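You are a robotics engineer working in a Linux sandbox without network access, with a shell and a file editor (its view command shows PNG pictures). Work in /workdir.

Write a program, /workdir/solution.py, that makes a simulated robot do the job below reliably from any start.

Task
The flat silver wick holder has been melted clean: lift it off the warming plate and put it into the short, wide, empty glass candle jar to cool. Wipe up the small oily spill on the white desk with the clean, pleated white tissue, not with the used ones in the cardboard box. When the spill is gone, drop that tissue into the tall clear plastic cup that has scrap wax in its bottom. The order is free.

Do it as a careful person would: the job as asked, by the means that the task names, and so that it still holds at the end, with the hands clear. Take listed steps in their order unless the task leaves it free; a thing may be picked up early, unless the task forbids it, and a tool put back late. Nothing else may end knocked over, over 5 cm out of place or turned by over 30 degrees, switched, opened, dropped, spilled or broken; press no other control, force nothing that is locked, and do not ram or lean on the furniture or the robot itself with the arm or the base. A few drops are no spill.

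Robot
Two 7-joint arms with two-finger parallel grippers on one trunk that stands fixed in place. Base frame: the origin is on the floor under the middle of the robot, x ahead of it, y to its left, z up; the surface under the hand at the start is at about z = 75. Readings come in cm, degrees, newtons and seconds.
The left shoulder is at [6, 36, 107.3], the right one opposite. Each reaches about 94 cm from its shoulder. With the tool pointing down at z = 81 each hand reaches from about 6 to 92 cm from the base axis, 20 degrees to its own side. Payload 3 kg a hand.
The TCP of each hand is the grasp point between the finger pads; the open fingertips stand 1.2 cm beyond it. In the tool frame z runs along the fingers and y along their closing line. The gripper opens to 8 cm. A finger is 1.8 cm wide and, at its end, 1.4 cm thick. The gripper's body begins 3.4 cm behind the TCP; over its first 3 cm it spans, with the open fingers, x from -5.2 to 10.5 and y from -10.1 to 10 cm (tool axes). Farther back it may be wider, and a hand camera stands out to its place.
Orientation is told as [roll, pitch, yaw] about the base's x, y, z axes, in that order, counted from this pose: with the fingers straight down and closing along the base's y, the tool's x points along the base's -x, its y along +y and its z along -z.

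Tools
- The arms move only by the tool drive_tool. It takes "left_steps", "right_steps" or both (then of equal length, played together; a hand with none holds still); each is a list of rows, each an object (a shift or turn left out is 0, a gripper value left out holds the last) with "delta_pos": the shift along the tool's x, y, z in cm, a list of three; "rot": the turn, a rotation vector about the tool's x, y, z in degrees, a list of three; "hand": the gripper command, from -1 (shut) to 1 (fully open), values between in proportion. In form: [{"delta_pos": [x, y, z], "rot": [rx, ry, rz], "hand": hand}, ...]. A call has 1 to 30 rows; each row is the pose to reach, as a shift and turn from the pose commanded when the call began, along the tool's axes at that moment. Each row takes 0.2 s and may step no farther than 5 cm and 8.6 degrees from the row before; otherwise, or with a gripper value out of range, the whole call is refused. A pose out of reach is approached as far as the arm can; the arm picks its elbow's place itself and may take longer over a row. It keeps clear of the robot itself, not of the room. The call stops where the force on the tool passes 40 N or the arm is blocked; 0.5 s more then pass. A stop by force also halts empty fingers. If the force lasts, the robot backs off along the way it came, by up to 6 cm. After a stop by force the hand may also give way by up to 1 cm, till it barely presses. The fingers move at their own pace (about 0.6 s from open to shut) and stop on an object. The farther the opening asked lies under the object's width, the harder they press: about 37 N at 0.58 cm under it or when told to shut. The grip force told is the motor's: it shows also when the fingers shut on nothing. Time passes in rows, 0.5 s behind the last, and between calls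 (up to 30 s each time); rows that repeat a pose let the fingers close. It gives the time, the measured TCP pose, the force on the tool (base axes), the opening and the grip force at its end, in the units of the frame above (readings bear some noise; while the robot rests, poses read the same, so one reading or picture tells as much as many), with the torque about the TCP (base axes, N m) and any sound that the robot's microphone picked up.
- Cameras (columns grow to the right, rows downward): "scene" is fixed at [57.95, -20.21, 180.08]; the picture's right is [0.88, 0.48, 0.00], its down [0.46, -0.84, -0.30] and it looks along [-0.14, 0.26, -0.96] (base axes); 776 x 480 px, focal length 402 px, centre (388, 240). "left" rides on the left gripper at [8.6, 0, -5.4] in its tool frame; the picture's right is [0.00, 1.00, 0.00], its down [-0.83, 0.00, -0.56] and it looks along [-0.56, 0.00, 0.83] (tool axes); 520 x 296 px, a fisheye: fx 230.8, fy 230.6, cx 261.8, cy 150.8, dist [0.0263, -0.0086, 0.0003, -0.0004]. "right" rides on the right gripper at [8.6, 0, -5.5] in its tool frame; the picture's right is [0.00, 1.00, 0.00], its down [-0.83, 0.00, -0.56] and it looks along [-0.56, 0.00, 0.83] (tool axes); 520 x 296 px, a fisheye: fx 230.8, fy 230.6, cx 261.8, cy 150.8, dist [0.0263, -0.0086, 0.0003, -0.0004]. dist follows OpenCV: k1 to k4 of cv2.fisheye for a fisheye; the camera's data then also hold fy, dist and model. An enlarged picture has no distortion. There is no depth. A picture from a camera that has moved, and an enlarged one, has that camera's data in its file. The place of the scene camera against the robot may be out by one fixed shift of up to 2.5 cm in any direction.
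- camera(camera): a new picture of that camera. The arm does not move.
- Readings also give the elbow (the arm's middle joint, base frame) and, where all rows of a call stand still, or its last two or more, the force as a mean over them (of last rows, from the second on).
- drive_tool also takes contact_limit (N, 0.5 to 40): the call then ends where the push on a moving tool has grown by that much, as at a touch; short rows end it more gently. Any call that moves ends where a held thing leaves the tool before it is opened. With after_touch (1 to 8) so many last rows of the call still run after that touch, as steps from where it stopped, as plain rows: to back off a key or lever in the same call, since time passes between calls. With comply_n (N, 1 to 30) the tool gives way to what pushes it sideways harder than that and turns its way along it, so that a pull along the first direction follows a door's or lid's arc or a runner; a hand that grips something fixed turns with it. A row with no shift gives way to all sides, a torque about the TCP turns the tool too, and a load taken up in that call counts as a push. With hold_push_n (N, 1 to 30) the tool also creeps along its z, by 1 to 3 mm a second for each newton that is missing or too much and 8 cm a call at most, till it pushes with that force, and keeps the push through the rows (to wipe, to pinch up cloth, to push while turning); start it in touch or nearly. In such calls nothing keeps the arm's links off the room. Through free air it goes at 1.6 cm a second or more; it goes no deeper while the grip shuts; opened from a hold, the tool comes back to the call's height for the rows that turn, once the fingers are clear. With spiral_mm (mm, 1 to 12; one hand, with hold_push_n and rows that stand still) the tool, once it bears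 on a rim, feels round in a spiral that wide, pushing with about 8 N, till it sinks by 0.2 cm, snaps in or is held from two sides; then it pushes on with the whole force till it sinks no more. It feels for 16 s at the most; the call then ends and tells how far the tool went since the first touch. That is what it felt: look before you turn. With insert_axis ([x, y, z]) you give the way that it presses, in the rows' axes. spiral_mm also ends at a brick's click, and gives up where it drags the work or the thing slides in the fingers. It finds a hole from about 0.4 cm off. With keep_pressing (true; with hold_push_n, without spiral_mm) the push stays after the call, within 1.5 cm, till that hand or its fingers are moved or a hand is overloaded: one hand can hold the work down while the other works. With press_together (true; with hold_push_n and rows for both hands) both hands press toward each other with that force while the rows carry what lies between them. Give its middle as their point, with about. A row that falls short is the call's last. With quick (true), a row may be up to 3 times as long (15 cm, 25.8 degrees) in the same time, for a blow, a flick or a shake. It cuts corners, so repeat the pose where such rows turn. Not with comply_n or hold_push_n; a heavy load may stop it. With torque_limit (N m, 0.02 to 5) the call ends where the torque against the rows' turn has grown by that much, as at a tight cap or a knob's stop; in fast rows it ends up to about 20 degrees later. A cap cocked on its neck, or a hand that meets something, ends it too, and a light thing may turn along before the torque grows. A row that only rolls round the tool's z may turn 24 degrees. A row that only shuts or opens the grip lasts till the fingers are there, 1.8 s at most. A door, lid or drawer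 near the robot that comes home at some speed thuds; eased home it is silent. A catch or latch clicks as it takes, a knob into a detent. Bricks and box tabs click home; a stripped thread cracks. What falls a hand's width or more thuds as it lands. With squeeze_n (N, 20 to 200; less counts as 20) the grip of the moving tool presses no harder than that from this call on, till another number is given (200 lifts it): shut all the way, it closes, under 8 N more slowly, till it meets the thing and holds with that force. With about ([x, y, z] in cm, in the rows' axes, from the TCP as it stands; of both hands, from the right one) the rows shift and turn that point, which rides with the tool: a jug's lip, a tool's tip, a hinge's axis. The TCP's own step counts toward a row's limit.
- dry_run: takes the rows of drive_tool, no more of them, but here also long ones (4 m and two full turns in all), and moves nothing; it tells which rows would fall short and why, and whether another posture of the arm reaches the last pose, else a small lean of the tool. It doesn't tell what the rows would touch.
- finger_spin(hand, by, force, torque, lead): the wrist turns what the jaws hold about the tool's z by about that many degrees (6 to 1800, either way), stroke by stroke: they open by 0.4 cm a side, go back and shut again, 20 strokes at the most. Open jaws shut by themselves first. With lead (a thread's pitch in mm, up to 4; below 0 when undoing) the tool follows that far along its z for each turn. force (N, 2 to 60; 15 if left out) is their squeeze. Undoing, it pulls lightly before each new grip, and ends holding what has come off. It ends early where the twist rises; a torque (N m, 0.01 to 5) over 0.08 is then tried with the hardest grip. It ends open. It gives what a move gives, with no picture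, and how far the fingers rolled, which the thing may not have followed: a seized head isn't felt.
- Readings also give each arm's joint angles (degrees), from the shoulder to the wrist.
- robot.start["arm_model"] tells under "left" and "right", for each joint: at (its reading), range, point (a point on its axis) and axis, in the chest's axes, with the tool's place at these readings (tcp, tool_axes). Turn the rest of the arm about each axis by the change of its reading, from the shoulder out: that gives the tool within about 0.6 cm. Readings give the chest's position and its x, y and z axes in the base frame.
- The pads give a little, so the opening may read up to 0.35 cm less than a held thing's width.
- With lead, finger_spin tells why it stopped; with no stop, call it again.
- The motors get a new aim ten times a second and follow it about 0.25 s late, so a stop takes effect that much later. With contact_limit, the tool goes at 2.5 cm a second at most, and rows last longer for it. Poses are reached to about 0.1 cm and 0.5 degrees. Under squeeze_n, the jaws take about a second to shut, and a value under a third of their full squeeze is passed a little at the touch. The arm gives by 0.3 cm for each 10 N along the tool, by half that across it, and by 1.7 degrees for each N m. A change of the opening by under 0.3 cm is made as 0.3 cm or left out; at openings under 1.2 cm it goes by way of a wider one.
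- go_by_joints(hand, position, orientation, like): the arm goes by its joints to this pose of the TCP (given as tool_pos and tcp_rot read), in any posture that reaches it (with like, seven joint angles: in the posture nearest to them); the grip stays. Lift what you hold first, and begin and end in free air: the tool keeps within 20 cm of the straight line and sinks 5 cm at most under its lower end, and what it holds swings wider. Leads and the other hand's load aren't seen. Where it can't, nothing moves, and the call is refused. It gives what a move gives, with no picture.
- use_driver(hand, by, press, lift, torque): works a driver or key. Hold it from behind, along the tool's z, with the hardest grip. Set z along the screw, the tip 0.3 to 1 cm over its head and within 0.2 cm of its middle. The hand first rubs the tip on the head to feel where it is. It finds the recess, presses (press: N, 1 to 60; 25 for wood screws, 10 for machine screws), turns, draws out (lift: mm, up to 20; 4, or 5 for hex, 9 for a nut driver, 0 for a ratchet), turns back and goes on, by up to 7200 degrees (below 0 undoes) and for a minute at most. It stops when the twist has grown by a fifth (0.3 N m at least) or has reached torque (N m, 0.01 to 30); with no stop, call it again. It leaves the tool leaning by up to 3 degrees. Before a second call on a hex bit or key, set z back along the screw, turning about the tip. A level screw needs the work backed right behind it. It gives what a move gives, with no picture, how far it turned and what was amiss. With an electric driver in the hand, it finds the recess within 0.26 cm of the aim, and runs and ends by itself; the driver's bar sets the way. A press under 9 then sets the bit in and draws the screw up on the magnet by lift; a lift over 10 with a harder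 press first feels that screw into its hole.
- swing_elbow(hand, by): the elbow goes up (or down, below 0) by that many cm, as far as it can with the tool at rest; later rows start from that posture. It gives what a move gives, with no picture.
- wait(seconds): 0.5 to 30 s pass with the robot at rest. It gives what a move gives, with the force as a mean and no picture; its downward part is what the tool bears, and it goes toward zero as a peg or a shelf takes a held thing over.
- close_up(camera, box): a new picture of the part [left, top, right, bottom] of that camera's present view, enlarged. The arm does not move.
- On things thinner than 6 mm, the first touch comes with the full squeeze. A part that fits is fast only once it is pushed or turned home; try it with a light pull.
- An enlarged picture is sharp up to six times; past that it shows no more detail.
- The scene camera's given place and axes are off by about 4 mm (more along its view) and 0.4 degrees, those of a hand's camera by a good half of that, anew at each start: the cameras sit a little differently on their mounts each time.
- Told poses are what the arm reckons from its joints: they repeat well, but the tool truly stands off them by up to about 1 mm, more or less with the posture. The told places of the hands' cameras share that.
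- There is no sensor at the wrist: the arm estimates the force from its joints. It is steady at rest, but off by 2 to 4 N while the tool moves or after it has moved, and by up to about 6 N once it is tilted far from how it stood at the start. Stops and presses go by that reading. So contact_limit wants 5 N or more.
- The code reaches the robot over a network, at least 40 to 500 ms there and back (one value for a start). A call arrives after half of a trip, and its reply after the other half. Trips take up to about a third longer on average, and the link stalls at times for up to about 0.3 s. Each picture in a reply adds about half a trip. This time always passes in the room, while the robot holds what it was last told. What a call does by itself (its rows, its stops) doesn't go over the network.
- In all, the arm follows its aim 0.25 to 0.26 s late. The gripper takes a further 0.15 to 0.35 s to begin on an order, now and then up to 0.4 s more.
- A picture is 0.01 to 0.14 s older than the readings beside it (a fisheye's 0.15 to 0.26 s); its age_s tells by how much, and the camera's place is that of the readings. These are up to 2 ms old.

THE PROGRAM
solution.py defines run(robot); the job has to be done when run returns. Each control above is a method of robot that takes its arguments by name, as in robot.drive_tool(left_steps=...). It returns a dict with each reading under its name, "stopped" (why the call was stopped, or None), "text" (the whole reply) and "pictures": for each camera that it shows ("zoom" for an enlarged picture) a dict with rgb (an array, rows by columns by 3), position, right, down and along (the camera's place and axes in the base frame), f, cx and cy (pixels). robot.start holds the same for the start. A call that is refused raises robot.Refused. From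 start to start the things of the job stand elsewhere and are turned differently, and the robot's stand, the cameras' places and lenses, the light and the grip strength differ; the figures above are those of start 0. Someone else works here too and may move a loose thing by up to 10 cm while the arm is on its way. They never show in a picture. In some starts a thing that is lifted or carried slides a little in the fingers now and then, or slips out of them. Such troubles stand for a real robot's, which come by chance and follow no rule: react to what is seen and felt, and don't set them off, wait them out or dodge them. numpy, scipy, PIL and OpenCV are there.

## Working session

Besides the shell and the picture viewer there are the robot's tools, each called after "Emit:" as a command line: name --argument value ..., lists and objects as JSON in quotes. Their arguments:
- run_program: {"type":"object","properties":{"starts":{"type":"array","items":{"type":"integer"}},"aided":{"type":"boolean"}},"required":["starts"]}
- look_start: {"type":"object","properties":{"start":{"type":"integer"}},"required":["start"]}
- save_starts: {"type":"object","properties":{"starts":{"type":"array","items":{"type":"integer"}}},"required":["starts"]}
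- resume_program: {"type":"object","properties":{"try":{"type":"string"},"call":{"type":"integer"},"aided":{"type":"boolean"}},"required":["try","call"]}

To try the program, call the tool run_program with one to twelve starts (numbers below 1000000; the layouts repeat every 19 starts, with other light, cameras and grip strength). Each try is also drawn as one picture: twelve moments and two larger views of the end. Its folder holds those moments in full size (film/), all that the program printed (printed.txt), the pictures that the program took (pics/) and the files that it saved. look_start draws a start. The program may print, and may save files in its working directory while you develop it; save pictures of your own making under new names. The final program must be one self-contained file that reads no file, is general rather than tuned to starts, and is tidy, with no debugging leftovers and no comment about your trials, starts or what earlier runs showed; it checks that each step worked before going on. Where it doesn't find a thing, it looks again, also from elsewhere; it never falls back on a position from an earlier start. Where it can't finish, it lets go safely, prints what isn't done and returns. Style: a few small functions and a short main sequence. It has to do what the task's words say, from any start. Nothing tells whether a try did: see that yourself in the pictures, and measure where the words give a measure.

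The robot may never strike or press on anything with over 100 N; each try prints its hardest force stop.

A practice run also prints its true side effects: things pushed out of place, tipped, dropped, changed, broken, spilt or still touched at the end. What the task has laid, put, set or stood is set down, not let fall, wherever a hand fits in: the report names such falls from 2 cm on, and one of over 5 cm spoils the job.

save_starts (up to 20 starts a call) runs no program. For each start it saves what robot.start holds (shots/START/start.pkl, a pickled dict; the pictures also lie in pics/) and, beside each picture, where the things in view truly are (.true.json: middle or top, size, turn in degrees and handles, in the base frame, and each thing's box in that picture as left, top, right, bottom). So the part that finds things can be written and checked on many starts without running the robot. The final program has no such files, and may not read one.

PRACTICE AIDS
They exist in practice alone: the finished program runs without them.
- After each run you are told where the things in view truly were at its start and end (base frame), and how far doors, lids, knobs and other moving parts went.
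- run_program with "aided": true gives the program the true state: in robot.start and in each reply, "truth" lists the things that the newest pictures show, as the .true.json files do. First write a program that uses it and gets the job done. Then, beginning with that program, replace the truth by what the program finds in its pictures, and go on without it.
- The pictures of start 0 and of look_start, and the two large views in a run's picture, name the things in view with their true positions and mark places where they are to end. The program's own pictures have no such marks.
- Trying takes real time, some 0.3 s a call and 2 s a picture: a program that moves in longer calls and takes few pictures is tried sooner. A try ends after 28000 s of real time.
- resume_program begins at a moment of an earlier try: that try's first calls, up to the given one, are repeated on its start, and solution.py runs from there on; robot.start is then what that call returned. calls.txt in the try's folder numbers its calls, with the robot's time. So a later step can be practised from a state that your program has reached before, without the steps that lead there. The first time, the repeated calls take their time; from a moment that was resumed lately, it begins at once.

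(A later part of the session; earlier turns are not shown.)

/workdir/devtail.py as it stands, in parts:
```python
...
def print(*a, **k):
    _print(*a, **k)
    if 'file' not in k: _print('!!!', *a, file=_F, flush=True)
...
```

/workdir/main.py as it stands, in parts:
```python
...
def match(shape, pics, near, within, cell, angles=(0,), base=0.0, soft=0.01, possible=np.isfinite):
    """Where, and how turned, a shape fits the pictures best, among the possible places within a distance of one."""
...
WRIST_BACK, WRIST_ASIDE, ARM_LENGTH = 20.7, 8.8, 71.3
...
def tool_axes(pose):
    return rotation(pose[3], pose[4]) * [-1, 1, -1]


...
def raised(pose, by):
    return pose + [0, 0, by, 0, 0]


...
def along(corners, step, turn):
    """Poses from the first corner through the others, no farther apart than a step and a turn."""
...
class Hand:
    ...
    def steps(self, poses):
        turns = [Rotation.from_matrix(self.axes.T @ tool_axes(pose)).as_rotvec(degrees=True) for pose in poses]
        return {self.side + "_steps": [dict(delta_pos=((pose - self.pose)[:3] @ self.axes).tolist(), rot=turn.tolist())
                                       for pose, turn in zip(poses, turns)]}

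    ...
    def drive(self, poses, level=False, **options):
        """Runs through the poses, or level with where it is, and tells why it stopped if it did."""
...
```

```bash
cd /workdir; cat dev.sh; cat devtail.py; cat inj.sh; cat lg.sh; ls runs | tail -30
```

```text
#!/bin/sh
cat main.py devtail.py > solution.py && python3 -m py_compile solution.py && echo built


# ================= dev logging only
import pickle as _pk, sys as _sys, time as _time
_LOG = []; _T = {}; _NAMES = dict(holder='waxy wick holder', jar='empty candle jar', cup='plastic cup', tissue='tissue', plate='warming plate', box='front box flap')
_F = open('log.txt', 'w')
def _say(*a):
    print(*a, file=_F, flush=True)
def _chain():
    f = _sys._getframe(2); out = []
    while f:
        if f.f_code.co_name in Job.__dict__ and f.f_code.co_name not in ('attempt', '__init__'): out.append(f.f_code.co_name)
        f = f.f_back
    return '/'.join(out[::-1])
class _Spy:
    def __init__(s, r): s._r = r; s.start = r.start; s.Refused = r.Refused; s.n = 0; s.see(r.start)
    def see(s, rep):
        for t in rep.get('truth') or []:
            o = _T.get(t['name'])
            if o and t['name'] in _NAMES.values() and np.linalg.norm(np.subtract(o['centre'], t['centre'])) > .4: _say('      moved', t['name'], o['centre'], '->', t['centre'], t.get('yaw'), t.get('tilt'))
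            _T[t['name']] = t
    def __getattr__(s, name):
        def call(**kw):
            rep = getattr(s._r, name)(**kw); s.n += 1; ch = _chain(); s.see(rep)
            if 'left_tool_pos' in rep: s.last = rep
            if name == 'drive_tool':
                h = 'left' if 'left_steps' in kw else 'right'
                _say(s.n, f"{rep['time']:.0f}s", ch, h, len(kw[h + '_steps']), {k: v for k, v in kw.items() if 'steps' not in k} or '', rep[h + '_tool_pos'], np.round(rep[h + '_tcp_rot']).astype(int), 'w', rep[h + '_grip_width'], rep[h + '_grasp_force'], 'F', np.round(rep[h + '_wrist_force']).astype(int), (rep['stopped'] or '')[:150], [l for l in rep['text'].split('\n') if 'sound' in l or 'thud' in l] or '')
            if name == 'dry_run' and 'every row is in reach' not in rep['text']: _say(s.n, ch, 'dry:', rep['text'][:130].replace('\n', ' '))
            if name == 'camera':
                h = kw['camera']; _say(s.n, 'picture', len(_LOG), ch)
                _LOG.append(dict(n=s.n, chain=ch, side=h, pic=rep['pictures'][h], truth=dict(_T), now=[t['name'] for t in rep.get('truth') or []], pos=s.last[h + '_tool_pos'], rot=s.last[h + '_tcp_rot'], width=s.last[h + '_grip_width']))
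            return rep
        return call
def _fmt(v):
    if isinstance(v, Found): return f'({v.place.real:.1f},{v.place.imag:.1f}) a{v.angle:.0f} s{v.score:.2f} z{v.z}'
    if isinstance(v, np.ndarray) and v.dtype == complex: return f'{len(v)} cells' + (f' at {v.mean():.1f}' if len(v) else '')
    if isinstance(v, tuple): return ' '.join(str(np.round(x, 2)) for x in v)
    return str(v)
def _err(v, key):
    t = _T.get(_NAMES.get(key))
    return f"err {abs(v.place - complex(*t['centre'][:2])):.1f}" if t and isinstance(v, Found) else ''
def _wrap(name, key=None, owner=None):
    fn = getattr(owner, name) if owner else globals().get(name)
    if fn is None: return
    def w(*a, **k):
        v = fn(*a, **k); kk = key
        if name == 'match': kk = 'jar' if a[0] is JAR else 'cup' if a[0] is CUP else 'plate' if a[0] is PLATE else 'box' if a[0] is BOX else None
        if name != 'match' or kk: _say('   ', name, kk or '', _fmt(v), _err(v, kk))
        return v
    setattr(owner, name, w) if owner else globals().__setitem__(name, w)
for _a in (('match',), ('find_holder', 'holder'), ('find_tissue', 'tissue'), ('find_spill',), ('oily_cells',), ('cup_contents',), ('jar_contents',)):
    _wrap(*_a)
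_run = run
_print = print
def print(*a, **k):
    _print(*a, **k)
    if 'file' not in k: _print('!!!', *a, file=_F, flush=True)
def run(robot):
    try: _run(_Spy(robot))
    finally: _pk.dump(_LOG, open('log.pkl', 'wb'))
#!/bin/sh
# usage: inj.sh "python list expr using r" salt
(cat main.py devtail.py; echo "PLAN = lambda r: $1"; echo "SALT = '$2'"; echo "$3"; cat inj.py) > solution.py && python3 -m py_compile solution.py && echo built
#!/bin/sh
grep -v survey $1/log.txt | grep -Ev 'match (jar|cup) .* s0\.0' | sed 's/cool_holder\///; s/wipe_spill\///; s/bin_tissue\///; s/stopped in row \([0-9]*\).*the force on the tool changed.*/TOUCH\1/; s/{.contact_limit.: 6}/CL/; s/ None None//; s/ z0.0//; s/hand would fall short//;s/  */ /g' | cut -c1-${W:-150}
017_start3
017_start7
017_start9
018_start42
021_start1003
021_start1008
021_start1013
021_start1019
021_start1026
021_start1030
021_start11
021_start12
022_start16
022_start3
022_start40
022_start41
022_start7
022_start9
023_start3
023_start41
023_start9
024_start3
024_start41
024_start9
025_start0
025_start1
025_start4
025_start5
025_start6
025_start8
```

```bash
cd /workdir && W=200 ./lg.sh runs/025_start5 | grep -v 'dry:' | tail -70; grep 'dry:' runs/025_start5/log.txt | tail -30 | cut -c1-260
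```

```text
 moved waxy wick holder [34.9, 18.6, 92.9] -> [34.8, 18.4, 87.0] -53.0 112
119 214s achieve/place_holder/close_in left 12 CL [34.64, 18.87, 88.8] [ 0 -30 -60] w 1.51 22.7 F [2 0 3] 
121 picture 25 achieve/place_holder/close_in
 match jar (34.2,19.9) a0 s0.37 err 0.1
 match jar (34.2,19.8) a0 s0.32 err 0.0
 moved waxy wick holder [34.8, 18.4, 87.0] -> [34.1, 19.8, 81.8] -53.0 112
122 219s achieve/place_holder left 11 CL [33.92, 20.24, 83.61] [ 0 -30 -60] w 1.51 22.6 F [1 0 2] 
 moved waxy wick holder [34.1, 19.8, 81.8] -> [34.1, 19.8, 81.1] -53.0 112
123 221s achieve/place_holder left 15 CL [33.93, 20.23, 82.87] [ 0 -30 -60] w 1.51 22.7 F [1 0 3] TOUCH7
 moved waxy wick holder [34.1, 19.8, 81.1] -> [34.3, 19.7, 79.6] -53.0 130
125 224s achieve/place_holder left 1 [33.96, 20.23, 83.02] [ 0 -30 -60] w 2.16 0.1 F [3 0 8] 
126 229s achieve/place_holder left 8 [33.42, 21.08, 89.7] [ 0 -30 -60] w 2.32 0.0 F [2 0 0] 
!!! Looking again: the left hand has no clear way
!!! Looking again: the left hand has no clear way
!!! Looking again: the left hand has no clear way
!!! Looking again: the left hand has no clear way
!!! Looking again: the left hand has no clear way
!!! Looking again: the left hand has no clear way
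!!! Looking again: the left hand has no clear way
!!! Looking again: the left hand has no clear way
368 280s achieve/spill_gone/look/travel/travel left 14 [36.22, 27.49, 99.74] [ 0 -23 -46] w 2.32 0.0 F [ 2 -1 0] 
!!! Looking again: the left hand did not get there (out of reach)
370 281s achieve/spill_gone/look/travel/travel left 8 [36.34, 27.58, 99.77] [ 0 -23 -46] w 2.32 0.2 F [ 0 -1 1] 
!!! Looking again: the left hand did not get there (out of reach)
372 282s achieve/spill_gone/look/travel/travel left 8 [36.4, 27.82, 99.85] [ 0 -23 -45] w 2.32 0.0 F [ 1 -2 0] 
!!! Looking again: the left hand did not get there (out of reach)
374 284s achieve/spill_gone/look/travel/travel left 8 [36.51, 28.02, 99.85] [ 0 -23 -45] w 2.32 0.0 F [ 2 -3 0] 
!!! Looking again: the left hand did not get there (out of reach)
376 285s achieve/spill_gone/look/travel/travel left 8 [36.63, 28.14, 99.85] [ 0 -23 -44] w 2.32 0.0 F [ 1 -2 1] 
!!! Looking again: the left hand did not get there (out of reach)
378 286s achieve/spill_gone/look/travel/travel left 8 [36.67, 28.36, 99.95] [ 0 -23 -44] w 2.32 0.1 F [ 1 -2 0] 
!!! Looking again: the left hand did not get there (out of reach)
380 287s achieve/spill_gone/look/travel/travel left 8 [36.76, 28.56, 99.94] [ 1 -23 -43] w 2.32 0.1 F [ 1 -1 0] 
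!!! Looking again: the left hand did not get there (out of reach)
382 288s achieve/spill_gone/look/travel/travel left 8 [36.86, 28.69, 100.05] [ 1 -22 -43] w 2.32 0.0 F [ 2 -2 1] 
!!! Looking again: the left hand did not get there (out of reach)
384 289s achieve/spill_gone/look/travel/travel left 8 [37.0, 28.84, 100.06] [ 1 -22 -42] w 2.32 0.0 F [ 2 -2 0] 
!!! Looking again: the left hand did not get there (out of reach)
386 290s achieve/spill_gone/look/travel/travel left 8 [37.07, 29.04, 100.05] [ 1 -22 -42] w 2.32 0.1 F [ 1 -1 1] 
!!! Looking again: the left hand did not get there (out of reach)
388 291s achieve/spill_gone/look/travel/travel left 8 [37.16, 29.21, 100.04] [ 1 -22 -41] w 2.32 0.0 F [ 1 -2 0] 
!!! Looking again: the left hand did not get there (out of reach)
390 292s achieve/spill_gone/look/travel/travel left 8 [37.21, 29.41, 100.15] [ 1 -22 -41] w 2.32 0.0 F [ 1 -2 0] 
!!! Looking again: the left hand did not get there (out of reach)
391 293s achieve/withdraw/travel left 8 [37.32, 29.52, 100.13] [ 1 -22 -40] w 2.32 0.1 F [ 0 -1 0] 
!!! Looking again: the left hand did not get there (out of reach)
392 294s achieve/withdraw/travel left 8 [37.38, 29.75, 100.11] [ 1 -23 -40] w 2.32 0.1 F [2 0 0] 
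!!! Looking again: the left hand did not get there (out of reach)
393 295s achieve/withdraw/travel left 8 [37.5, 29.84, 100.15] [ 1 -23 -40] w 2.32 0.0 F [1 0 1] 
!!! Looking again: the left hand did not get there (out of reach)
394 296s achieve/withdraw/travel left 8 [37.57, 30.06, 100.25] [ 1 -23 -39] w 2.32 0.1 F [1 0 2] 
!!! Looking again: the left hand did not get there (out of reach)
395 297s achieve/withdraw/travel left 8 [37.69, 30.16, 100.27] [ 1 -23 -39] w 2.32 0.1 F [ 1 -1 1] 
!!! Looking again: the left hand did not get there (out of reach)
396 298s achieve/withdraw/travel left 8 [37.73, 30.38, 100.27] [ 1 -23 -39] w 2.32 0.1 F [ 1 -1 1] 
!!! Looking again: the left hand did not get there (out of reach)
397 299s achieve/withdraw/travel left 8 [37.82, 30.45, 100.26] [ 1 -23 -38] w 2.32 0.1 F [1 0 1] 
!!! Looking again: the left hand did not get there (out of reach)
398 300s achieve/withdraw/travel left 8 [37.89, 30.65, 100.36] [ 1 -23 -38] w 2.32 0.0 F [ 1 -2 1] 
!!! Looking again: the left hand did not get there (out of reach)
399 301s achieve/withdraw/travel left 8 [37.99, 30.83, 100.33] [ 1 -23 -37] w 2.32 0.0 F [ 2 -1 0] 
!!! Looking again: the left hand did not get there (out of reach)
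400 302s achieve/withdraw/travel left 8 [38.06, 31.0, 100.36] [ 1 -23 -37] w 2.32 0.0 F [ 1 -1 0] 
!!! Looking again: the left hand did not get there (out of reach)
401 302s achieve/withdraw/travel left 8 [38.14, 31.15, 100.34] [ 1 -23 -36] w 2.32 0.1 F [ 1 -1 0] 
!!! Looking again: the left hand did not get there (out of reach)
!!! Not done: the wick holder is not in the jar
!!! Not done: the spill is not wiped up
!!! Not done: the tissue is not in the cup
!!! Not done: the hands are not clear
337 achieve/holder_in_jar/seek/look/choose dry: left hand would fall short: row 2, 3, 4 (row 2: joint 5, 6 at its end (1 is at the shoulder); short by 0.5 cm and 6.0 degrees; ano
338 achieve/holder_in_jar/seek/look/choose dry: left hand would fall short: row 2, 3, 4 (row 2: joint 5, 6 at its end (1 is at the shoulder); short by 0.5 cm and 5.0 degrees; ano
339 achieve/holder_in_jar/seek/look/choose dry: left hand would fall short: row 2, 3, 4 (row 2: joint 5, 6, 7 at its end (1 is at the shoulder); short by 0.6 cm and 8.0 degrees; 
340 achieve/holder_in_jar/seek/look/choose dry: left hand would fall short: row 2, 3, 4 (row 2: joint 5, 6 at its end (1 is at the shoulder); short by 0.4 cm and 5.0 degrees; ano
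341 achieve/holder_in_jar/seek/look/choose dry: left hand would fall short: row 2, 3, 4, 5 (row 2: joint 6, 7 at its end (1 is at the shoulder); short by 0.3 cm and 5.0 degrees; 
342 achieve/holder_in_jar/seek/look/choose dry: left hand would fall short: row 3, 4, 5 (row 3: joint 5, 6 at its end (1 is at the shoulder); short by 1.2 cm and 21.0 degrees; an
343 achieve/holder_in_jar/seek/look/choose dry: left hand would fall short: row 2, 3, 4, 5, 6 (row 2: joint 6, 7 at its end (1 is at the shoulder); short by 0.2 cm and 4.0 degree
344 achieve/holder_in_jar/seek/look/choose dry: left hand would fall short: row 3, 4, 5, 6, 7 (row 3: joint 5, 6 at its end (1 is at the shoulder); short by 0.6 cm and 14.0 degre
345 achieve/holder_in_jar/seek/look/choose dry: left hand would fall short: row 2, 3, 4, 5, 6, 7 (row 2: joint 6, 7 at its end (1 is at the shoulder); short by 0.2 cm and 4.0 deg
346 achieve/holder_in_jar/seek/look/choose dry: left hand would fall short: row 2, 3, 4, 5, 6, 7, 8 (row 2: joint 6, 7 at its end (1 is at the shoulder); short by 0.2 cm and 5.0 
347 achieve/holder_in_jar/seek/look/choose dry: left hand would fall short: row 2, 3 (row 2: joint 5, 6 at its end (1 is at the shoulder); short by 1.4 cm and 11.0 degrees; anoth
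348 achieve/holder_in_jar/seek/look/choose dry: left hand would fall short: row 2, 3 (row 2: joint 5, 6 at its end (1 is at the shoulder); short by 1.3 cm and 9.0 degrees; anothe
349 achieve/holder_in_jar/seek/look/choose dry: left hand would fall short: row 2, 3, 4 (row 2: joint 5, 6, 7 at its end (1 is at the shoulder); short by 0.7 cm and 6.0 degrees; 
350 achieve/holder_in_jar/seek/look/choose dry: left hand would fall short: row 3, 4 (row 3: joint 5, 6 at its end (1 is at the shoulder); short by 2.1 cm and 21.0 degrees; anoth
351 achieve/holder_in_jar/seek/look/choose dry: left hand would fall short: row 2, 3, 4, 5 (row 2: joint 6, 7 at its end (1 is at the shoulder); short by 0.4 cm and 5.0 degrees; 
352 achieve/holder_in_jar/seek/look/choose dry: left hand would fall short: row 3, 4, 5 (row 3: joint 5, 6 at its end (1 is at the shoulder); short by 1.0 cm and 13.0 degrees; an
353 achieve/holder_in_jar/seek/look/choose dry: left hand would fall short: row 2, 3, 4, 5, 6 (row 2: joint 6, 7 at its end (1 is at the shoulder); short by 0.4 cm and 4.0 degree
354 achieve/holder_in_jar/seek/look/choose dry: left hand would fall short: row 3, 4, 5, 6, 7 (row 3: joint 5, 6 at its end (1 is at the shoulder); short by 0.4 cm and 6.0 degree
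355 achieve/holder_in_jar/seek/look/choose dry: left hand would fall short: row 2, 3, 4, 5, 6, 7 (row 2: joint 6, 7 at its end (1 is at the shoulder); short by 0.3 cm and 4.0 deg
356 achieve/holder_in_jar/seek/look/choose dry: left hand would fall short: row 2, 3, 4, 5, 6, 7, 8 (row 2: joint 6, 7 at its end (1 is at the shoulder); short by 0.3 cm and 4.0 
357 achieve/holder_in_jar/seek/look/choose dry: left hand would fall short: row 2, 3 (row 2: joint 5, 6, 7 at its end (1 is at the shoulder); short by 2.8 cm and 7.0 degrees; ano
358 achieve/holder_in_jar/seek/look/choose dry: left hand would fall short: row 2, 3 (row 2: joint 5, 6 at its end (1 is at the shoulder); short by 2.2 cm and 6.0 degrees; anothe
359 achieve/holder_in_jar/seek/look/choose dry: left hand would fall short: row 2, 3 (row 2: joint 6, 7 at its end (1 is at the shoulder); short by 3.6 cm and 14.0 degrees; anoth
360 achieve/holder_in_jar/seek/look/choose dry: left hand would fall short: row 2, 3 (row 2: joint 5, 6 at its end (1 is at the shoulder); short by 1.6 cm and 6.0 degrees; anothe
361 achieve/holder_in_jar/seek/look/choose dry: left hand would fall short: row 2, 3, 4 (row 2: joint 6, 7 at its end (1 is at the shoulder); short by 2.1 cm and 13.0 degrees; an
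362 achieve/holder_in_jar/seek/look/choose dry: left hand would fall short: row 3, 4 (row 3: joint 5, 6 at its end (1 is at the shoulder); short by 3.7 cm and 21.0 degrees; anoth
363 achieve/holder_in_jar/seek/look/choose dry: left hand would fall short: row 2, 3, 4, 5 (row 2: joint 6, 7 at its end (1 is at the shoulder); short by 1.5 cm and 11.0 degrees;
364 achieve/holder_in_jar/seek/look/choose dry: left hand would fall short: row 3, 4, 5 (row 3: joint 5, 6 at its end (1 is at the shoulder); short by 1.6 cm and 12.0 degrees; an
365 achieve/holder_in_jar/seek/look/choose dry: left hand would fall short: row 2, 3, 4, 5, 6 (row 2: joint 6, 7 at its end (1 is at the shoulder); short by 1.0 cm and 9.0 degree
366 achieve/holder_in_jar/seek/look/choose dry: left hand would fall short: row 2, 3, 4, 5, 6, 7 (row 2: joint 6, 7 at its end (1 is at the shoulder); short by 0.8 cm and 8.0 deg
```

```bash
cd /workdir && cat kin.py; python3 - <<'E'
import pickle
import glob
f=sorted(glob.glob('shots/*/start.pkl'))[0]
s=pickle.load(open(f,'rb'))
print(f, s.keys())
import pprint
pprint.pprint(s['arm_model'])
E
```

```text
import numpy as np,pickle
from scipy.spatial.transform import Rotation as Rot
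from scipy.optimize import least_squares
R0=np.diag([-1.,1,-1])
S=pickle.load(open('shots/0/start.pkl','rb'))
def fk(m,q):
    R=np.eye(3); t=np.zeros(3); pts=[]
    for a,p,d in zip(np.array(m['axis']),np.array(m['point']),np.array(q)-m['at']):
        pts.append(R@p+t)
        Q=Rot.from_rotvec(a/np.linalg.norm(a)*d,degrees=True).as_matrix()
        t=t+R@(p-Q@p); R=R@Q
    c=np.array([0,0,107.3])
    return R@m['tcp']+t+c,R@np.array(m['tool_axes']).T,np.array(pts)+c
def ik(m,p,R,q0):
    lo,hi=np.array(m['range']).T; mid=(lo+hi)/2; half=(hi-lo)/2
    def f(q):
        P,Q,_=fk(m,q)
        return np.r_[P-p,Rot.from_matrix(Q.T@R).as_rotvec(degrees=True)*.5,.5*((q-mid)/half)**5,(q[2])*.002]
    r=least_squares(f,np.clip(q0,lo+1,hi-1),bounds=(lo,hi),max_nfev=60)
    return r.x,np.linalg.norm(r.fun[:6]),np.minimum(r.x-lo,hi-r.x)
def ori(yaw,pitch): return Rot.from_euler('xyz',[0,pitch,yaw],degrees=True).as_matrix()@R0
if __name__=='__main__':
    m=S['arm_model']['left']
    for p,pitch in [([71,15,88],35),([56,35,88],35),([50,5,77],35),([31,24,84],-35),([38,-5,84],-35),([41,40,84],-35),([50,0,84],-35)]:
        o=''
        for yaw in range(-270,121,30):
            q0=np.array(m['at']); q0[6]+=yaw
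            q,e,mg=ik(m,np.array(p),ori(yaw,pitch),q0)
            o+=f' {yaw}:'+('X' if e>.3 else f'{mg.min():.0f}/j{mg.argmin()+1}')
        print(p,pitch,o)
shots/0/start.pkl dict_keys(['stopped', 'text', 'time', 'left_tool_pos', 'left_tcp_rot', 'left_wrist_force', 'left_ft_torque', 'left_grip_width', 'left_grasp_force', 'left_joint angles', 'left_elbow', 'right_tool_pos', 'right_tcp_rot', 'right_wrist_force', 'right_ft_torque', 'right_grip_width', 'right_grasp_force', 'right_joint angles', 'right_elbow', 'chest position', 'chest axes', 'pictures', 'arm_model'])
{'left': {'at': [13.6, 3.04, 6.39, 104.12, -0.36, 72.83, 20.09],
          'axis': [[0.0, 0.0, -1.0],
                   [0.2351, 0.972, 0.0],
                   [-0.0515, 0.0125, -0.9986],
                   [0.3416, 0.9398, -0.0059],
                   [-0.8975, 0.3281, 0.2948],
                   [0.3434, 0.9392, 0.0],
                   [-0.0004, 0.0001, 1.0]],
          'point': [[6.0, 36.0, 0.0],
                    [6.0, 36.0, 0.0],
                    [7.63, 35.61, 31.56],
                    [15.37, 32.79, 31.12],
                    [52.13, 19.4, 27.68],
                    [52.13, 19.4, 27.68],
                    [60.4, 16.38, 16.99]],
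          'range': [[-164.0, 164.0],
                    [-99.0, 99.0],
                    [-164.0, 164.0],
                    [6.0, 174.0],
                    [-164.0, 164.0],
                    [-33.0, 179.0],
                    [-209.0, 119.0]],
          'slides': [False, False, False, False, False, False, False],
          'tcp': [60.41, 16.38, 6.99],
          'tool_axes': [[-1.0, -0.0002, -0.0004],
                        [-0.0001, 1.0, -0.0001],
                        [0.0004, -0.0001, -1.0]]},
 'right': {'at': [5.65, -6.32, 3.53, 107.57, 0.45, 78.78, 9.16],
           'axis': [[0.0, 0.0, 1.0],
                    [-0.0985, 0.9951, 0.0],
                    [-0.1095, -0.0108, 0.9939],
                    [-0.1593, 0.9872, -0.0068],
                    [0.9684, 0.1549, -0.1953],
                    [-0.1577, 0.9875, 0.0009],
                    [-0.0007, 0.0008, -1.0]],
           'point': [[6.0, -36.0, 0.0],
                     [6.0, -36.0, 0.0],
                     [2.54, -36.34, 31.41],
                     [10.63, -35.03, 32.31],
                     [49.4, -28.77, 32.91],
                     [49.4, -28.77, 32.91],
                     [58.09, -27.38, 22.2]],
           'range': [[-164.0, 164.0],
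                     [-99.0, 99.0],
                     [-164.0, 164.0],
                     [6.0, 174.0],
                     [-164.0, 164.0],
                     [-33.0, 179.0],
                     [-209.0, 119.0]],
           'slides': [False, False, False, False, False, False, False],
           'tcp': [58.08, -27.37, 12.2],
           'tool_axes': [[-1.0, 0.0015, 0.0007],
                         [0.0015, 1.0, 0.0008],
                         [-0.0007, 0.0008, -1.0]]}}
```

```bash
cd /workdir && grep -n 'place_holder' runs/025_start5/log.txt | grep -v 'pick_holder' | cut -c1-230 | head -30; sed -n 120,130p runs/025_start5/calls.txt | cut -c1-200; cat inj.py
cat > e_unw.py <<'E'

def run(robot):
    print(robot.start['left_joint angles'], robot.start['left_tool_pos'], robot.start['left_elbow'])
    h = Hand(robot, 'left', 1, (-225, 60))
    h.drive(along([h.pose, raised(h.pose, 20)], 3, 5))
    r = robot.wait(seconds=0.5); print(r['left_joint angles'], r['left_tool_pos'], r['left_tcp_rot'], r['left_elbow'])
    print(robot.dry_run(**h.steps(along([h.pose, h.rest], 30, 45)))['text'])
    try:
        r = robot.go_by_joints(hand='left', position=h.rest[:3].tolist(), orientation=[0, 0, 0], like=[13.6, 3.0, 6.4, 104.1, -0.4, 72.8, 20.1])
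        print(r['text'])
    except robot.Refused as e:
        print('refused', e)
E
cat main.py e_unw.py > solution.py
```

```text
75:64 114s achieve/place_holder/close_in/travel left 17  [53.54, 20.52, 99.02] [   0   15 -116] w 0.0 0.0 F [2 0 1] FORCED DROP 
134:112 achieve/place_holder/choose dry: left hand would fall short: row 4, 5, 6 (row 4: joint 4 at its end (1 is at the shoulder); short by 0.4 cm and 2.0 degrees; anothe
135:113 achieve/place_holder/choose dry: left hand would fall short: row 4, 5 (row 4: joint 4 at its end (1 is at the shoulder); short by 0.3 cm and 1.0 degrees; another p
136:114 achieve/place_holder/choose dry: left hand would fall short: row 4, 5 (row 4: joint 4 at its end (1 is at the shoulder); short by 0.3 cm and 1.0 degrees; another p
138:116 210s achieve/place_holder/close_in/travel left 24  [34.72, 19.05, 94.73] [  0 -30 -60] w 1.54 22.7 F [2 0 3]  
139:118 picture 24 achieve/place_holder/close_in
144:119 214s achieve/place_holder/close_in left 12 {'contact_limit': 6} [34.64, 18.87, 88.8] [  0 -30 -60] w 1.51 22.7 F [2 0 3]  
145:121 picture 25 achieve/place_holder/close_in
150:122 219s achieve/place_holder left 11 {'contact_limit': 6} [33.92, 20.24, 83.61] [  0 -30 -60] w 1.51 22.6 F [1 0 2]  
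152:123 221s achieve/place_holder left 15 {'contact_limit': 6} [33.93, 20.23, 82.87] [  0 -30 -60] w 1.51 22.7 F [1 0 3] stopped in row 7 (left hand): the force on the tool changed by as much as was asked; the commanded pose now l
154:125 224s achieve/place_holder left 1  [33.96, 20.23, 83.02] [  0 -30 -60] w 2.16 0.1 F [3 0 8]  
155:126 229s achieve/place_holder left 8  [33.42, 21.08, 89.7] [  0 -30 -60] w 2.32 0.0 F [2 0 0]  
120 210.9 s camera
121 214.1 s drive_tool
122 215.3 s wait
123 215.6 s camera
124 218.6 s drive_tool
125 220.7 s drive_tool
126 222.3 s wait
127 223.6 s drive_tool
128 228.7 s drive_tool
129 228.9 s dry_run
130 229.1 s dry_run

# ================= dev: forced drops
import random as _rnd
class _Drop:
    def __init__(s, r, plan): s._r = r; s.start = r.start; s.Refused = r.Refused; s.plan = plan; s.w = {}
    def __getattr__(s, name): return getattr(s._r, name)
    def drive_tool(s, **kw):
        h = 'left' if 'left_steps' in kw else 'right'; rows = kw[h + '_steps']; ch = _chain()
        if s.plan and ch.endswith(s.plan[0][0]) and 'hand' not in rows[0] and 0.1 < s.w.get(h, 0) < 3:
            _, frac = s.plan.pop(0)
            kw[h + '_steps'] = rows[:max(1, int(len(rows) * frac))]
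            s._r.drive_tool(**kw)
            if h == 'right' and 'hold_push_n' in kw: s._r.drive_tool(right_steps=[dict(delta_pos=[0, 0, -1], hand=.5), dict(delta_pos=[0, 0, -4], hand=.5)])
            s._r.drive_tool(**{h + '_steps': [dict(hand=.2)] * 4})
            rep = dict(s._r.drive_tool(**{h + '_steps': [dict(hand=-1)]})); rep['stopped'] = 'FORCED DROP'
        else: rep = s._r.drive_tool(**kw)
        s.w[h] = rep[h + '_grip_width']
        return rep
def run(robot):
    rnd = _rnd.Random(str(robot.start['left_tool_pos']) + SALT)
    try: _run(_Spy(_Drop(robot, PLAN(rnd))))
    finally: _pk.dump(_LOG, open('log.pkl', 'wb'))
```

Emit:
resume_program --try "025_start5" --call 128 --aided true

```text
start 5: the program ran to its end; ended at 238 s after 4 calls; force stops 1, the hardest at 40 N; side effects: none; picture: runs/026_start5/film.png
truly, at the start (base frame, cm): waxy wick holder middle [62.7, 17.0, 86.6], turned -113.0 degrees; empty candle jar middle [34.2, 19.8, 79.4], turned 24.0 degrees; tissue middle [58.9, -12.7, 75.5], its own corners [[51.7, -11.7, 75.0], [57.5, -19.8, 75.2], [66.1, -13.8, 75.4], [60.1, -5.5, 75.0]], 85% lying open; plastic cup middle [80.8, -22.1, 82.5], turned 146.0 degrees; warming plate middle [64.1, 20.1, 80.6], turned -82.0 degrees; warming plate dial middle [55.2, 17.5, 79.5], turned to 0.0 degrees (shut 0.0, open 210.0); front box flap middle [87.1, 3.1, 97.4], turned to 181.1 degrees (shut 0.0, open 200.0); used tissue middle [92.8, 2.9, 95.9], its own corners [[90.9, 3.3, 98.5], [91.5, 1.3, 97.9], [96.2, -0.5, 94.3], [92.9, 7.4, 95.4]], 90% lying open; left box flap middle [99.4, 19.0, 98.8], turned to 158.1 degrees (shut 0.0, open 200.0)
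truly, at the end (base frame, cm): waxy wick holder middle [34.2, 19.9, 79.6], turned -52.0 degrees; empty candle jar middle [34.0, 20.1, 79.4], turned 24.0 degrees; tissue middle [58.9, -12.7, 75.5], its own corners [[51.7, -11.7, 75.0], [57.5, -19.8, 75.2], [66.1, -13.8, 75.4], [60.1, -5.5, 75.0]], 85% lying open; plastic cup middle [80.8, -22.1, 82.5], turned 146.0 degrees; heat gun switch middle [60.8, 54.0, 80.3], turned to -0.0 degrees (shut 0.0, open 24.0); heat gun cord middle [64.9, 75.1, 94.7]; heat gun middle [60.0, 50.2, 77.4], turned -103.0 degrees
truly, parts that move: warming plate dial turns from 0 (shut) to 210 (open) degrees: 0 at the start, 0 to 0 on the way, 0 at the end; front box flap turns from 0 (shut) to 200 (open) degrees: 181.1 at the start, 181.1 to 181.1 on the way, 181.1 at the end; left box flap turns from 0 (shut) to 200 (open) degrees: 158.1 at the start, 158.1 to 158.1 on the way, 158.1 at the end; heat gun switch turns from 0 (shut) to 24 (open) degrees: -0 at the start, -0 to -0 on the way, -0 at the end; right box flap turns from 0 (shut) to 200 (open) degrees: 136.1 at the start, 136.1 to 136.1 on the way, 136.1 at the end
[70.3, -25.5, -34.4, 173.6, 91.3, -2.1, -116.8] [33.43, 21.09, 89.72] [7.91, 44.6, 138.82]
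[72.3, -36.4, -43.2, 149.3, 163.7, -32.9, -199.2] [33.48, 21.09, 102.63] [-0.3, -30.1, -60.3] [7.11, 51.0, 136.31]
left hand would fall short: row 1, 2 (row 1: joint 5, 6 at its end (1 is at the shoulder); short by 15.6 cm and 33.0 degrees; another posture of the arm reaches the last pose)
time: 237.7
left_tool_pos: [45.02, 48.01, 114.96]
left_tcp_rot: [0.1, 0.0, 0.0]
left_wrist_force: [0.7, 0.0, 0.0]
left_ft_torque: [0.13, 0.19, 0.12]
left_grip_width: 2.32
left_grasp_force: 0.1
left_joint angles: [-3.4, -27.8, -11.6, 134.4, -5.7, 73.1, -12.0]
left_elbow: [-1.71, 37.21, 139.0]
right_tool_pos: [45.09, -47.98, 114.88]
right_tcp_rot: [0.0, -0.3, 0.1]
right_wrist_force: [2.1, -0.7, 0.2]
right_ft_torque: [-0.09, 0.36, -0.01]
right_grip_width: 7.99
right_grasp_force: 0.1
right_joint angles: [-5.0, -27.7, -10.3, 134.6, -4.9, 72.5, -12.7]
right_elbow: [-1.59, -36.81, 139.1]
chest position: [0.0, -0.01, 107.3]
chest axes: [[1.0, 0.0, 0.0], [0.0, 1.0, -0.0001], [0.0, 0.0001, 1.0]]
stops so far: 1, the hardest at 40 N
```

```bash
cd /workdir && cat > t30.py <<'E'
import re,glob,numpy as np
from main import *
def span(pose,sign):
    local=(np.array([6,36*sign,107])-pose[:3])@tool_axes(pose)
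    return np.hypot(np.hypot(*local[:2])-WRIST_ASIDE,local[2]+WRIST_BACK), local[2]+WRIST_BACK, np.hypot(*local[:2])-WRIST_ASIDE
for d in sorted(glob.glob('runs/0[12]*_start*')):
    try: L=open(d+'/log.txt').read().split('\n')
    except: continue
    best={}
    for l in L:
        m=re.match(r'\d+ \d+s (\S+) (left|right) \d+ (?:\{.*?\})? ?\[([^\]]*)\] \[([^\]]*)\]',l)
        if not m: continue
        p=[float(x) for x in m[3].split(',')]; r=[float(x) for x in m[4].split()]
        pose=np.array(p+[r[2],r[1]]); s=span(pose,1 if m[2]=='left' else -1)
        if m[2] not in best or s[0]<best[m[2]][0][0]: best[m[2]]=(s,pose,m[1].split('/')[-3:])
    if 'left' in best and 'right' in best: print(d[5:],np.round(best['left'][0]),best['left'][1].round(),'/'.join(best['left'][2])[-35:],np.round(best['right'][0][0]))
E
python3 t30.py | awk '{print}' | cut -c1-140 | tail -75
```

```text
012_start38 [23.  3. 23.] [ 37.  30.  89. -90. -35.] cool_holder/place_holder 35.0
013_start39 [20.  1. 20.] [  32.   25.   86. -105.  -35.] cool_holder/place_holder/touch_down 28.0
013_start40 [27.  7. 26.] [ 40.  40.  94. -75. -35.] place_holder/close_in/travel 30.0
013_start41 [23. -5. 22.] [ 32.   8.  94.   0. -35.] place_holder/close_in/travel 29.0
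013_start42 [23.  2. 22.] [ 37.  29.  89. -90. -35.] cool_holder/place_holder 29.0
013_start43 [24.  8. 22.] [  31.   17.   95. -135.   34.] cool_holder/look/travel 28.0
013_start44 [42. 34. 23.] [ 38.  22. 110.   0.  20.] survey 32.0
015_start39 [19.  2. 19.] [  31.   23.   89. -105.  -30.] achieve/place_holder/close_in 31.0
015_start42 [22.  0. 22.] [ 37.  26.  89. -90. -30.] achieve/place_holder/close_in 24.0
015_start43 [24.  9. 22.] [  31.   17.   97. -135.   34.] seek/look/travel 28.0
015_start44 [42. 34. 23.] [ 38.  22. 110.   0.  20.] achieve/survey 29.0
016_start12 [40. -4. 40.] [ 37.  -5.  90.  15. -30.] achieve/place_holder 36.0
016_start14 [ 25. -14.  21.] [ 48.  30.  90.  15. -30.] achieve/place_holder 30.0
016_start42 [20.  2. 20.] [  35.   20.   97. -165.   24.] seek/look/travel 27.0
016_start44 [ 40. -20.  35.] [ 49.  -1.  90. -15. -30.] achieve/place_holder 29.0
017_start11 [39. 34. 20.] [ 34.  22. 110. -20.  20.] achieve/survey 38.0
017_start12 [ 32. -21.  25.] [ 51.  13.  91. 165.  34.] seek/look/travel 38.0
017_start16 [39. 34. 20.] [ 34.  22. 110. -20.  20.] achieve/survey 26.0
017_start3 [26.  4. 26.] [  29.    7.   97. -165.   34.] seek/look/travel 29.0
017_start7 [29.  4. 28.] [  29.    4.   97. -165.   34.] seek/look/travel 28.0
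017_start9 [34.  9. 33.] [  48.   30.   97. -105.   34.] seek/look/travel 42.0
021_start1003 [21. -7. 20.] [ 41.  26.  90. -60. -30.] achieve/place_holder 28.0
021_start1008 [19.  2. 19.] [  31.   23.   89. -105.  -30.] achieve/place_holder/close_in 26.0
021_start1013 [ 40. -20.  35.] [ 49.  -1.  90. -15. -30.] achieve/place_holder 30.0
021_start1019 [40. -4. 40.] [ 37.  -5.  90.  15. -30.] achieve/place_holder 35.0
021_start1026 [23.  0. 23.] [ 38.  27.  89. -90. -30.] achieve/place_holder/close_in 30.0
021_start1030 [21.  5. 21.] [  37.   28.   97. -135.   24.] seek/look/travel 27.0
021_start11 [ 28. -16.  22.] [ 35.   1.  90. -60. -30.] achieve/place_holder 32.0
021_start12 [40. -4. 40.] [ 37.  -5.  90.  15. -30.] achieve/place_holder 35.0
022_start16 [ 27. -15.  22.] [ 45.  16.  90. -45. -30.] achieve/place_holder 27.0
022_start3 [41. 25. 33.] [37.  9. 96. 15. 34.] seek/look/travel 28.0
022_start40 [23. -0. 23.] [ 40.  41.  90. -60. -30.] achieve/place_holder 31.0
022_start41 [42. 34. 23.] [ 38.  22. 110.   0.  20.] achieve/survey 28.0
022_start7 [25. -9. 23.] [ 33.   6.  90. -90. -30.] achieve/place_holder 28.0
022_start9 [34.  9. 33.] [  48.   30.   97. -105.   34.] seek/look/travel 33.0
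023_start3 [41. 25. 33.] [37.  9. 96. 15. 34.] seek/look/travel 29.0
023_start41 [42. 34. 23.] [ 38.  22. 110.   0.  20.] achieve/survey 28.0
023_start9 [34.  9. 33.] [  48.   30.   96. -105.   34.] achieve/place_holder/pick_holder 32.0
024_start3 [ 20. -18.  10.] [  39.   28.   81. -165.   38.] ace_holder/pick_holder/slide_holder 29.0
024_start41 [30. -6. 29.] [  44.   24.   85. -129.   38.] pick_holder/close_in/travel 28.0
024_start9 [34.  3. 34.] [ 49.  33.  89. -90. -30.] achieve/place_holder/close_in 33.0
025_start0 [25.  5. 25.] [  37.   27.   89. -105.  -30.] achieve/place_holder/close_in 35.0
025_start1 [28. 17. 22.] [  30.   20.   96. -105.   34.] seek/look/travel 27.0
025_start4 [29. 14. 25.] [  36.   24.   97. -105.   34.] seek/look/travel 27.0
025_start5 [15. -8. 13.] [ 33.  21.  90. -60. -30.] achieve/place_holder 42.0
025_start6 [42. 34. 23.] [ 38.  22. 110.   0.  20.] achieve/survey 32.0
025_start8 [ 31. -16.  26.] [ 44.   7.  90. -15. -30.] achieve/place_holder 29.0
```

```bash
cd /workdir && W=200 ./lg.sh runs/025_start5 | grep -v 'dry:' | grep -n -B1 -A1 'slide' | cut -c1-220; for r in 024_start3 024_start41; do W=200 ./lg.sh runs/$r | grep -v 'dry:' | grep 'slide' | cut -c1-220; done
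```

```text
65- find_holder holder (44.7,15.2) a150 s0.47 z75.0 err 0.4
66:83 141s achieve/place_holder/pick_holder/slide_holder/close_in/travel left 9 [44.45, 15.31, 85.26] [ 0 25 -15] w 4.97 0.1 F [-1 1 2] 
67:85 picture 19 achieve/place_holder/pick_holder/slide_holder/close_in
68- find_holder holder (44.2,14.9) a150 s0.38 z75.0 err 0.3
69- match jar (34.6,19.7) a0 s0.27 err 0.4
70:86 148s achieve/place_holder/pick_holder/slide_holder left 1 [44.44, 15.35, 85.27] [ 0 25 -15] w 0.0 0.1 F [-1 2 2] 
71:87 152s achieve/place_holder/pick_holder/slide_holder left 15 CL [43.91, 14.95, 78.28] [ 0 25 -15] w 0.0 0.1 F [-1 0 2] 
72:88 156s achieve/place_holder/pick_holder/slide_holder left 15 CL [43.97, 14.99, 76.69] [ 0 25 -15] w 0.0 0.0 F [0 1 2] TOUCH13
73- moved waxy wick holder [44.5, 14.9, 75.4] -> [39.4, 6.1, 75.4] -30.0 180
74:89 161s achieve/place_holder/pick_holder/slide_holder left 24 [38.5, 5.45, 76.64] [ 0 25 -15] w 0.0 1.1 F [ 2 5 11] 
75:90 162s achieve/place_holder/pick_holder/slide_holder left 2 [38.27, 5.07, 76.64] [ 0 25 -15] w 0.0 0.1 F [0 2 6] stopped in row 2 (left hand): the force on the tool passed its limit at 40 N (the read
76-!!! Looking again: the left hand did not get there (stopped in row 2 (left hand): the force on the tool passed its limit at 40 N (the readings are from after the stop); the commanded pose is now the m
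74 91s achieve/place_holder/pick_holder/slide_holder/close_in/travel left 24 [53.19, 16.34, 95.01] [ 0 37 -146] w 4.95 0.0 F [-2 0 0] 
75 93s achieve/place_holder/pick_holder/slide_holder/close_in/travel left 8 [52.4, 15.32, 85.37] [ 0 39 -180] w 4.95 0.1 F [-2 -1 2] 
77 picture 14 achieve/place_holder/pick_holder/slide_holder/close_in
78 101s achieve/place_holder/pick_holder/slide_holder left 1 [52.39, 15.37, 85.26] [ 0 38 -180] w 0.0 33.3 F [-2 -1 2] 
79 104s achieve/place_holder/pick_holder/slide_holder left 14 CL [52.87, 15.22, 78.34] [ 0 38 -180] w 0.0 33.6 F [-2 -1 0] 
80 106s achieve/place_holder/pick_holder/slide_holder left 15 CL [52.88, 15.22, 77.31] [ 0 38 -180] w 0.0 33.4 F [-2 0 1] TOUCH9
81 112s achieve/place_holder/pick_holder/slide_holder left 24 [47.19, 25.22, 77.2] [ 0 38 180] w 0.0 32.9 F [-2 -1 -1] 
82 117s achieve/place_holder/pick_holder/slide_holder left 24 [41.05, 35.52, 77.2] [ 0 38 180] w 0.0 33.3 F [ 0 -1 1] 
83 118s achieve/place_holder/pick_holder/slide_holder left 1 [40.89, 36.01, 77.17] [ 0 38 -180] w 0.0 33.3 F [-2 1 1] 
84 119s achieve/place_holder/pick_holder/slide_holder left 4 [40.93, 36.09, 81.09] [ 0 38 -179] w 0.0 32.8 F [-1 1 1] 
144 211s achieve/place_holder/pick_holder/slide_holder/close_in/travel left 24 [49.78, 21.72, 94.94] [ 0 38 -133] w 4.97 0.1 F [-4 -1 2] 
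145 213s achieve/place_holder/pick_holder/slide_holder/close_in/travel left 8 [49.02, 21.66, 85.29] [ 0 38 -165] w 4.97 0.0 F [-3 1 1] 
147 picture 29 achieve/place_holder/pick_holder/slide_holder/close_in
148 221s achieve/place_holder/pick_holder/slide_holder left 1 [49.02, 21.67, 85.33] [ 0 38 -165] w 0.0 32.8 F [-3 0 0] 
149 225s achieve/place_holder/pick_holder/slide_holder left 15 CL [49.63, 21.53, 78.28] [ 0 38 -165] w 0.0 33.8 F [-2 -1 1] 
150 227s achieve/place_holder/pick_holder/slide_holder left 15 CL [49.7, 21.59, 77.32] [ 0 38 -165] w 0.0 33.6 F [-2 -1 0] TOUCH9
151 232s achieve/place_holder/pick_holder/slide_holder left 24 [39.73, 27.36, 77.22] [ 0 38 -165] w 0.0 33.0 F [-2 1 2] 
152 233s achieve/place_holder/pick_holder/slide_holder left 1 [39.26, 27.62, 77.21] [ 0 38 -165] w 0.0 33.5 F [-2 1 2] 
153 235s achieve/place_holder/pick_holder/slide_holder left 4 [39.25, 27.59, 81.16] [ 0 38 -165] w 0.0 33.6 F [ 0 -1 2] 
166 254s achieve/place_holder/pick_holder/slide_holder/close_in/travel left 24 [44.4, 24.73, 85.06] [ 0 0 -15] w 5.0 0.1 F [-1 0 1] 
168 picture 32 achieve/place_holder/pick_holder/slide_holder/close_in
169 262s achieve/place_holder/pick_holder/slide_holder left 1 [44.38, 24.77, 85.06] [ 0 0 -15] w 0.03 0.1 F [-1 0 1] 
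170 266s achieve/place_holder/pick_holder/slide_holder left 15 CL [44.08, 24.69, 77.92] [ 0 0 -15] w 0.03 0.0 F [ 0 -1 0] 
171 268s achieve/place_holder/pick_holder/slide_holder left 15 CL [44.05, 24.65, 77.04] [ 0 0 -15] w 0.03 0.0 F [0 0 2] TOUCH9
172 272s achieve/place_holder/pick_holder/slide_holder left 18 [40.09, 31.57, 77.03] [ 0 0 -15] w 0.0 0.1 F [ 0 -3 9] 
173 273s achieve/place_holder/pick_holder/slide_holder left 4 [40.08, 31.59, 80.88] [ 0 0 -15] w 0.03 0.1 F [-1 -1 1] 
106 171s achieve/place_holder/pick_holder/slide_holder/close_in/travel left 12 [45.51, 14.2, 84.93] [ 0 0 -15] w 4.96 0.2 F [0 0 0] 
108 picture 22 achieve/place_holder/pick_holder/slide_holder/close_in
109 179s achieve/place_holder/pick_holder/slide_holder left 1 [45.51, 14.22, 84.97] [ 0 0 -15] w 0.0 30.3 F [0 0 0] 
110 183s achieve/place_holder/pick_holder/slide_holder left 14 CL [44.92, 14.18, 78.01] [ 0 0 -15] w 0.0 30.5 F [-1 -1 0] 
111 186s achieve/place_holder/pick_holder/slide_holder left 15 CL [44.88, 14.12, 76.38] [ 0 0 -15] w 0.0 30.1 F [ 0 0 -1] TOUCH13
112 191s achieve/place_holder/pick_holder/slide_holder left 24 [44.8, 25.64, 76.4] [ 0 0 -15] w 0.0 30.9 F [ 0 -3 6] 
113 192s achieve/place_holder/pick_holder/slide_holder left 1 [44.93, 26.12, 76.39] [ 0 0 -15] w 0.0 30.0 F [ 0 -5 11] 
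114 194s achieve/place_holder/pick_holder/slide_holder left 4 [44.88, 26.18, 80.0] [ 0 0 -15] w 0.0 30.7 F [ 2 -1 -3] 
```

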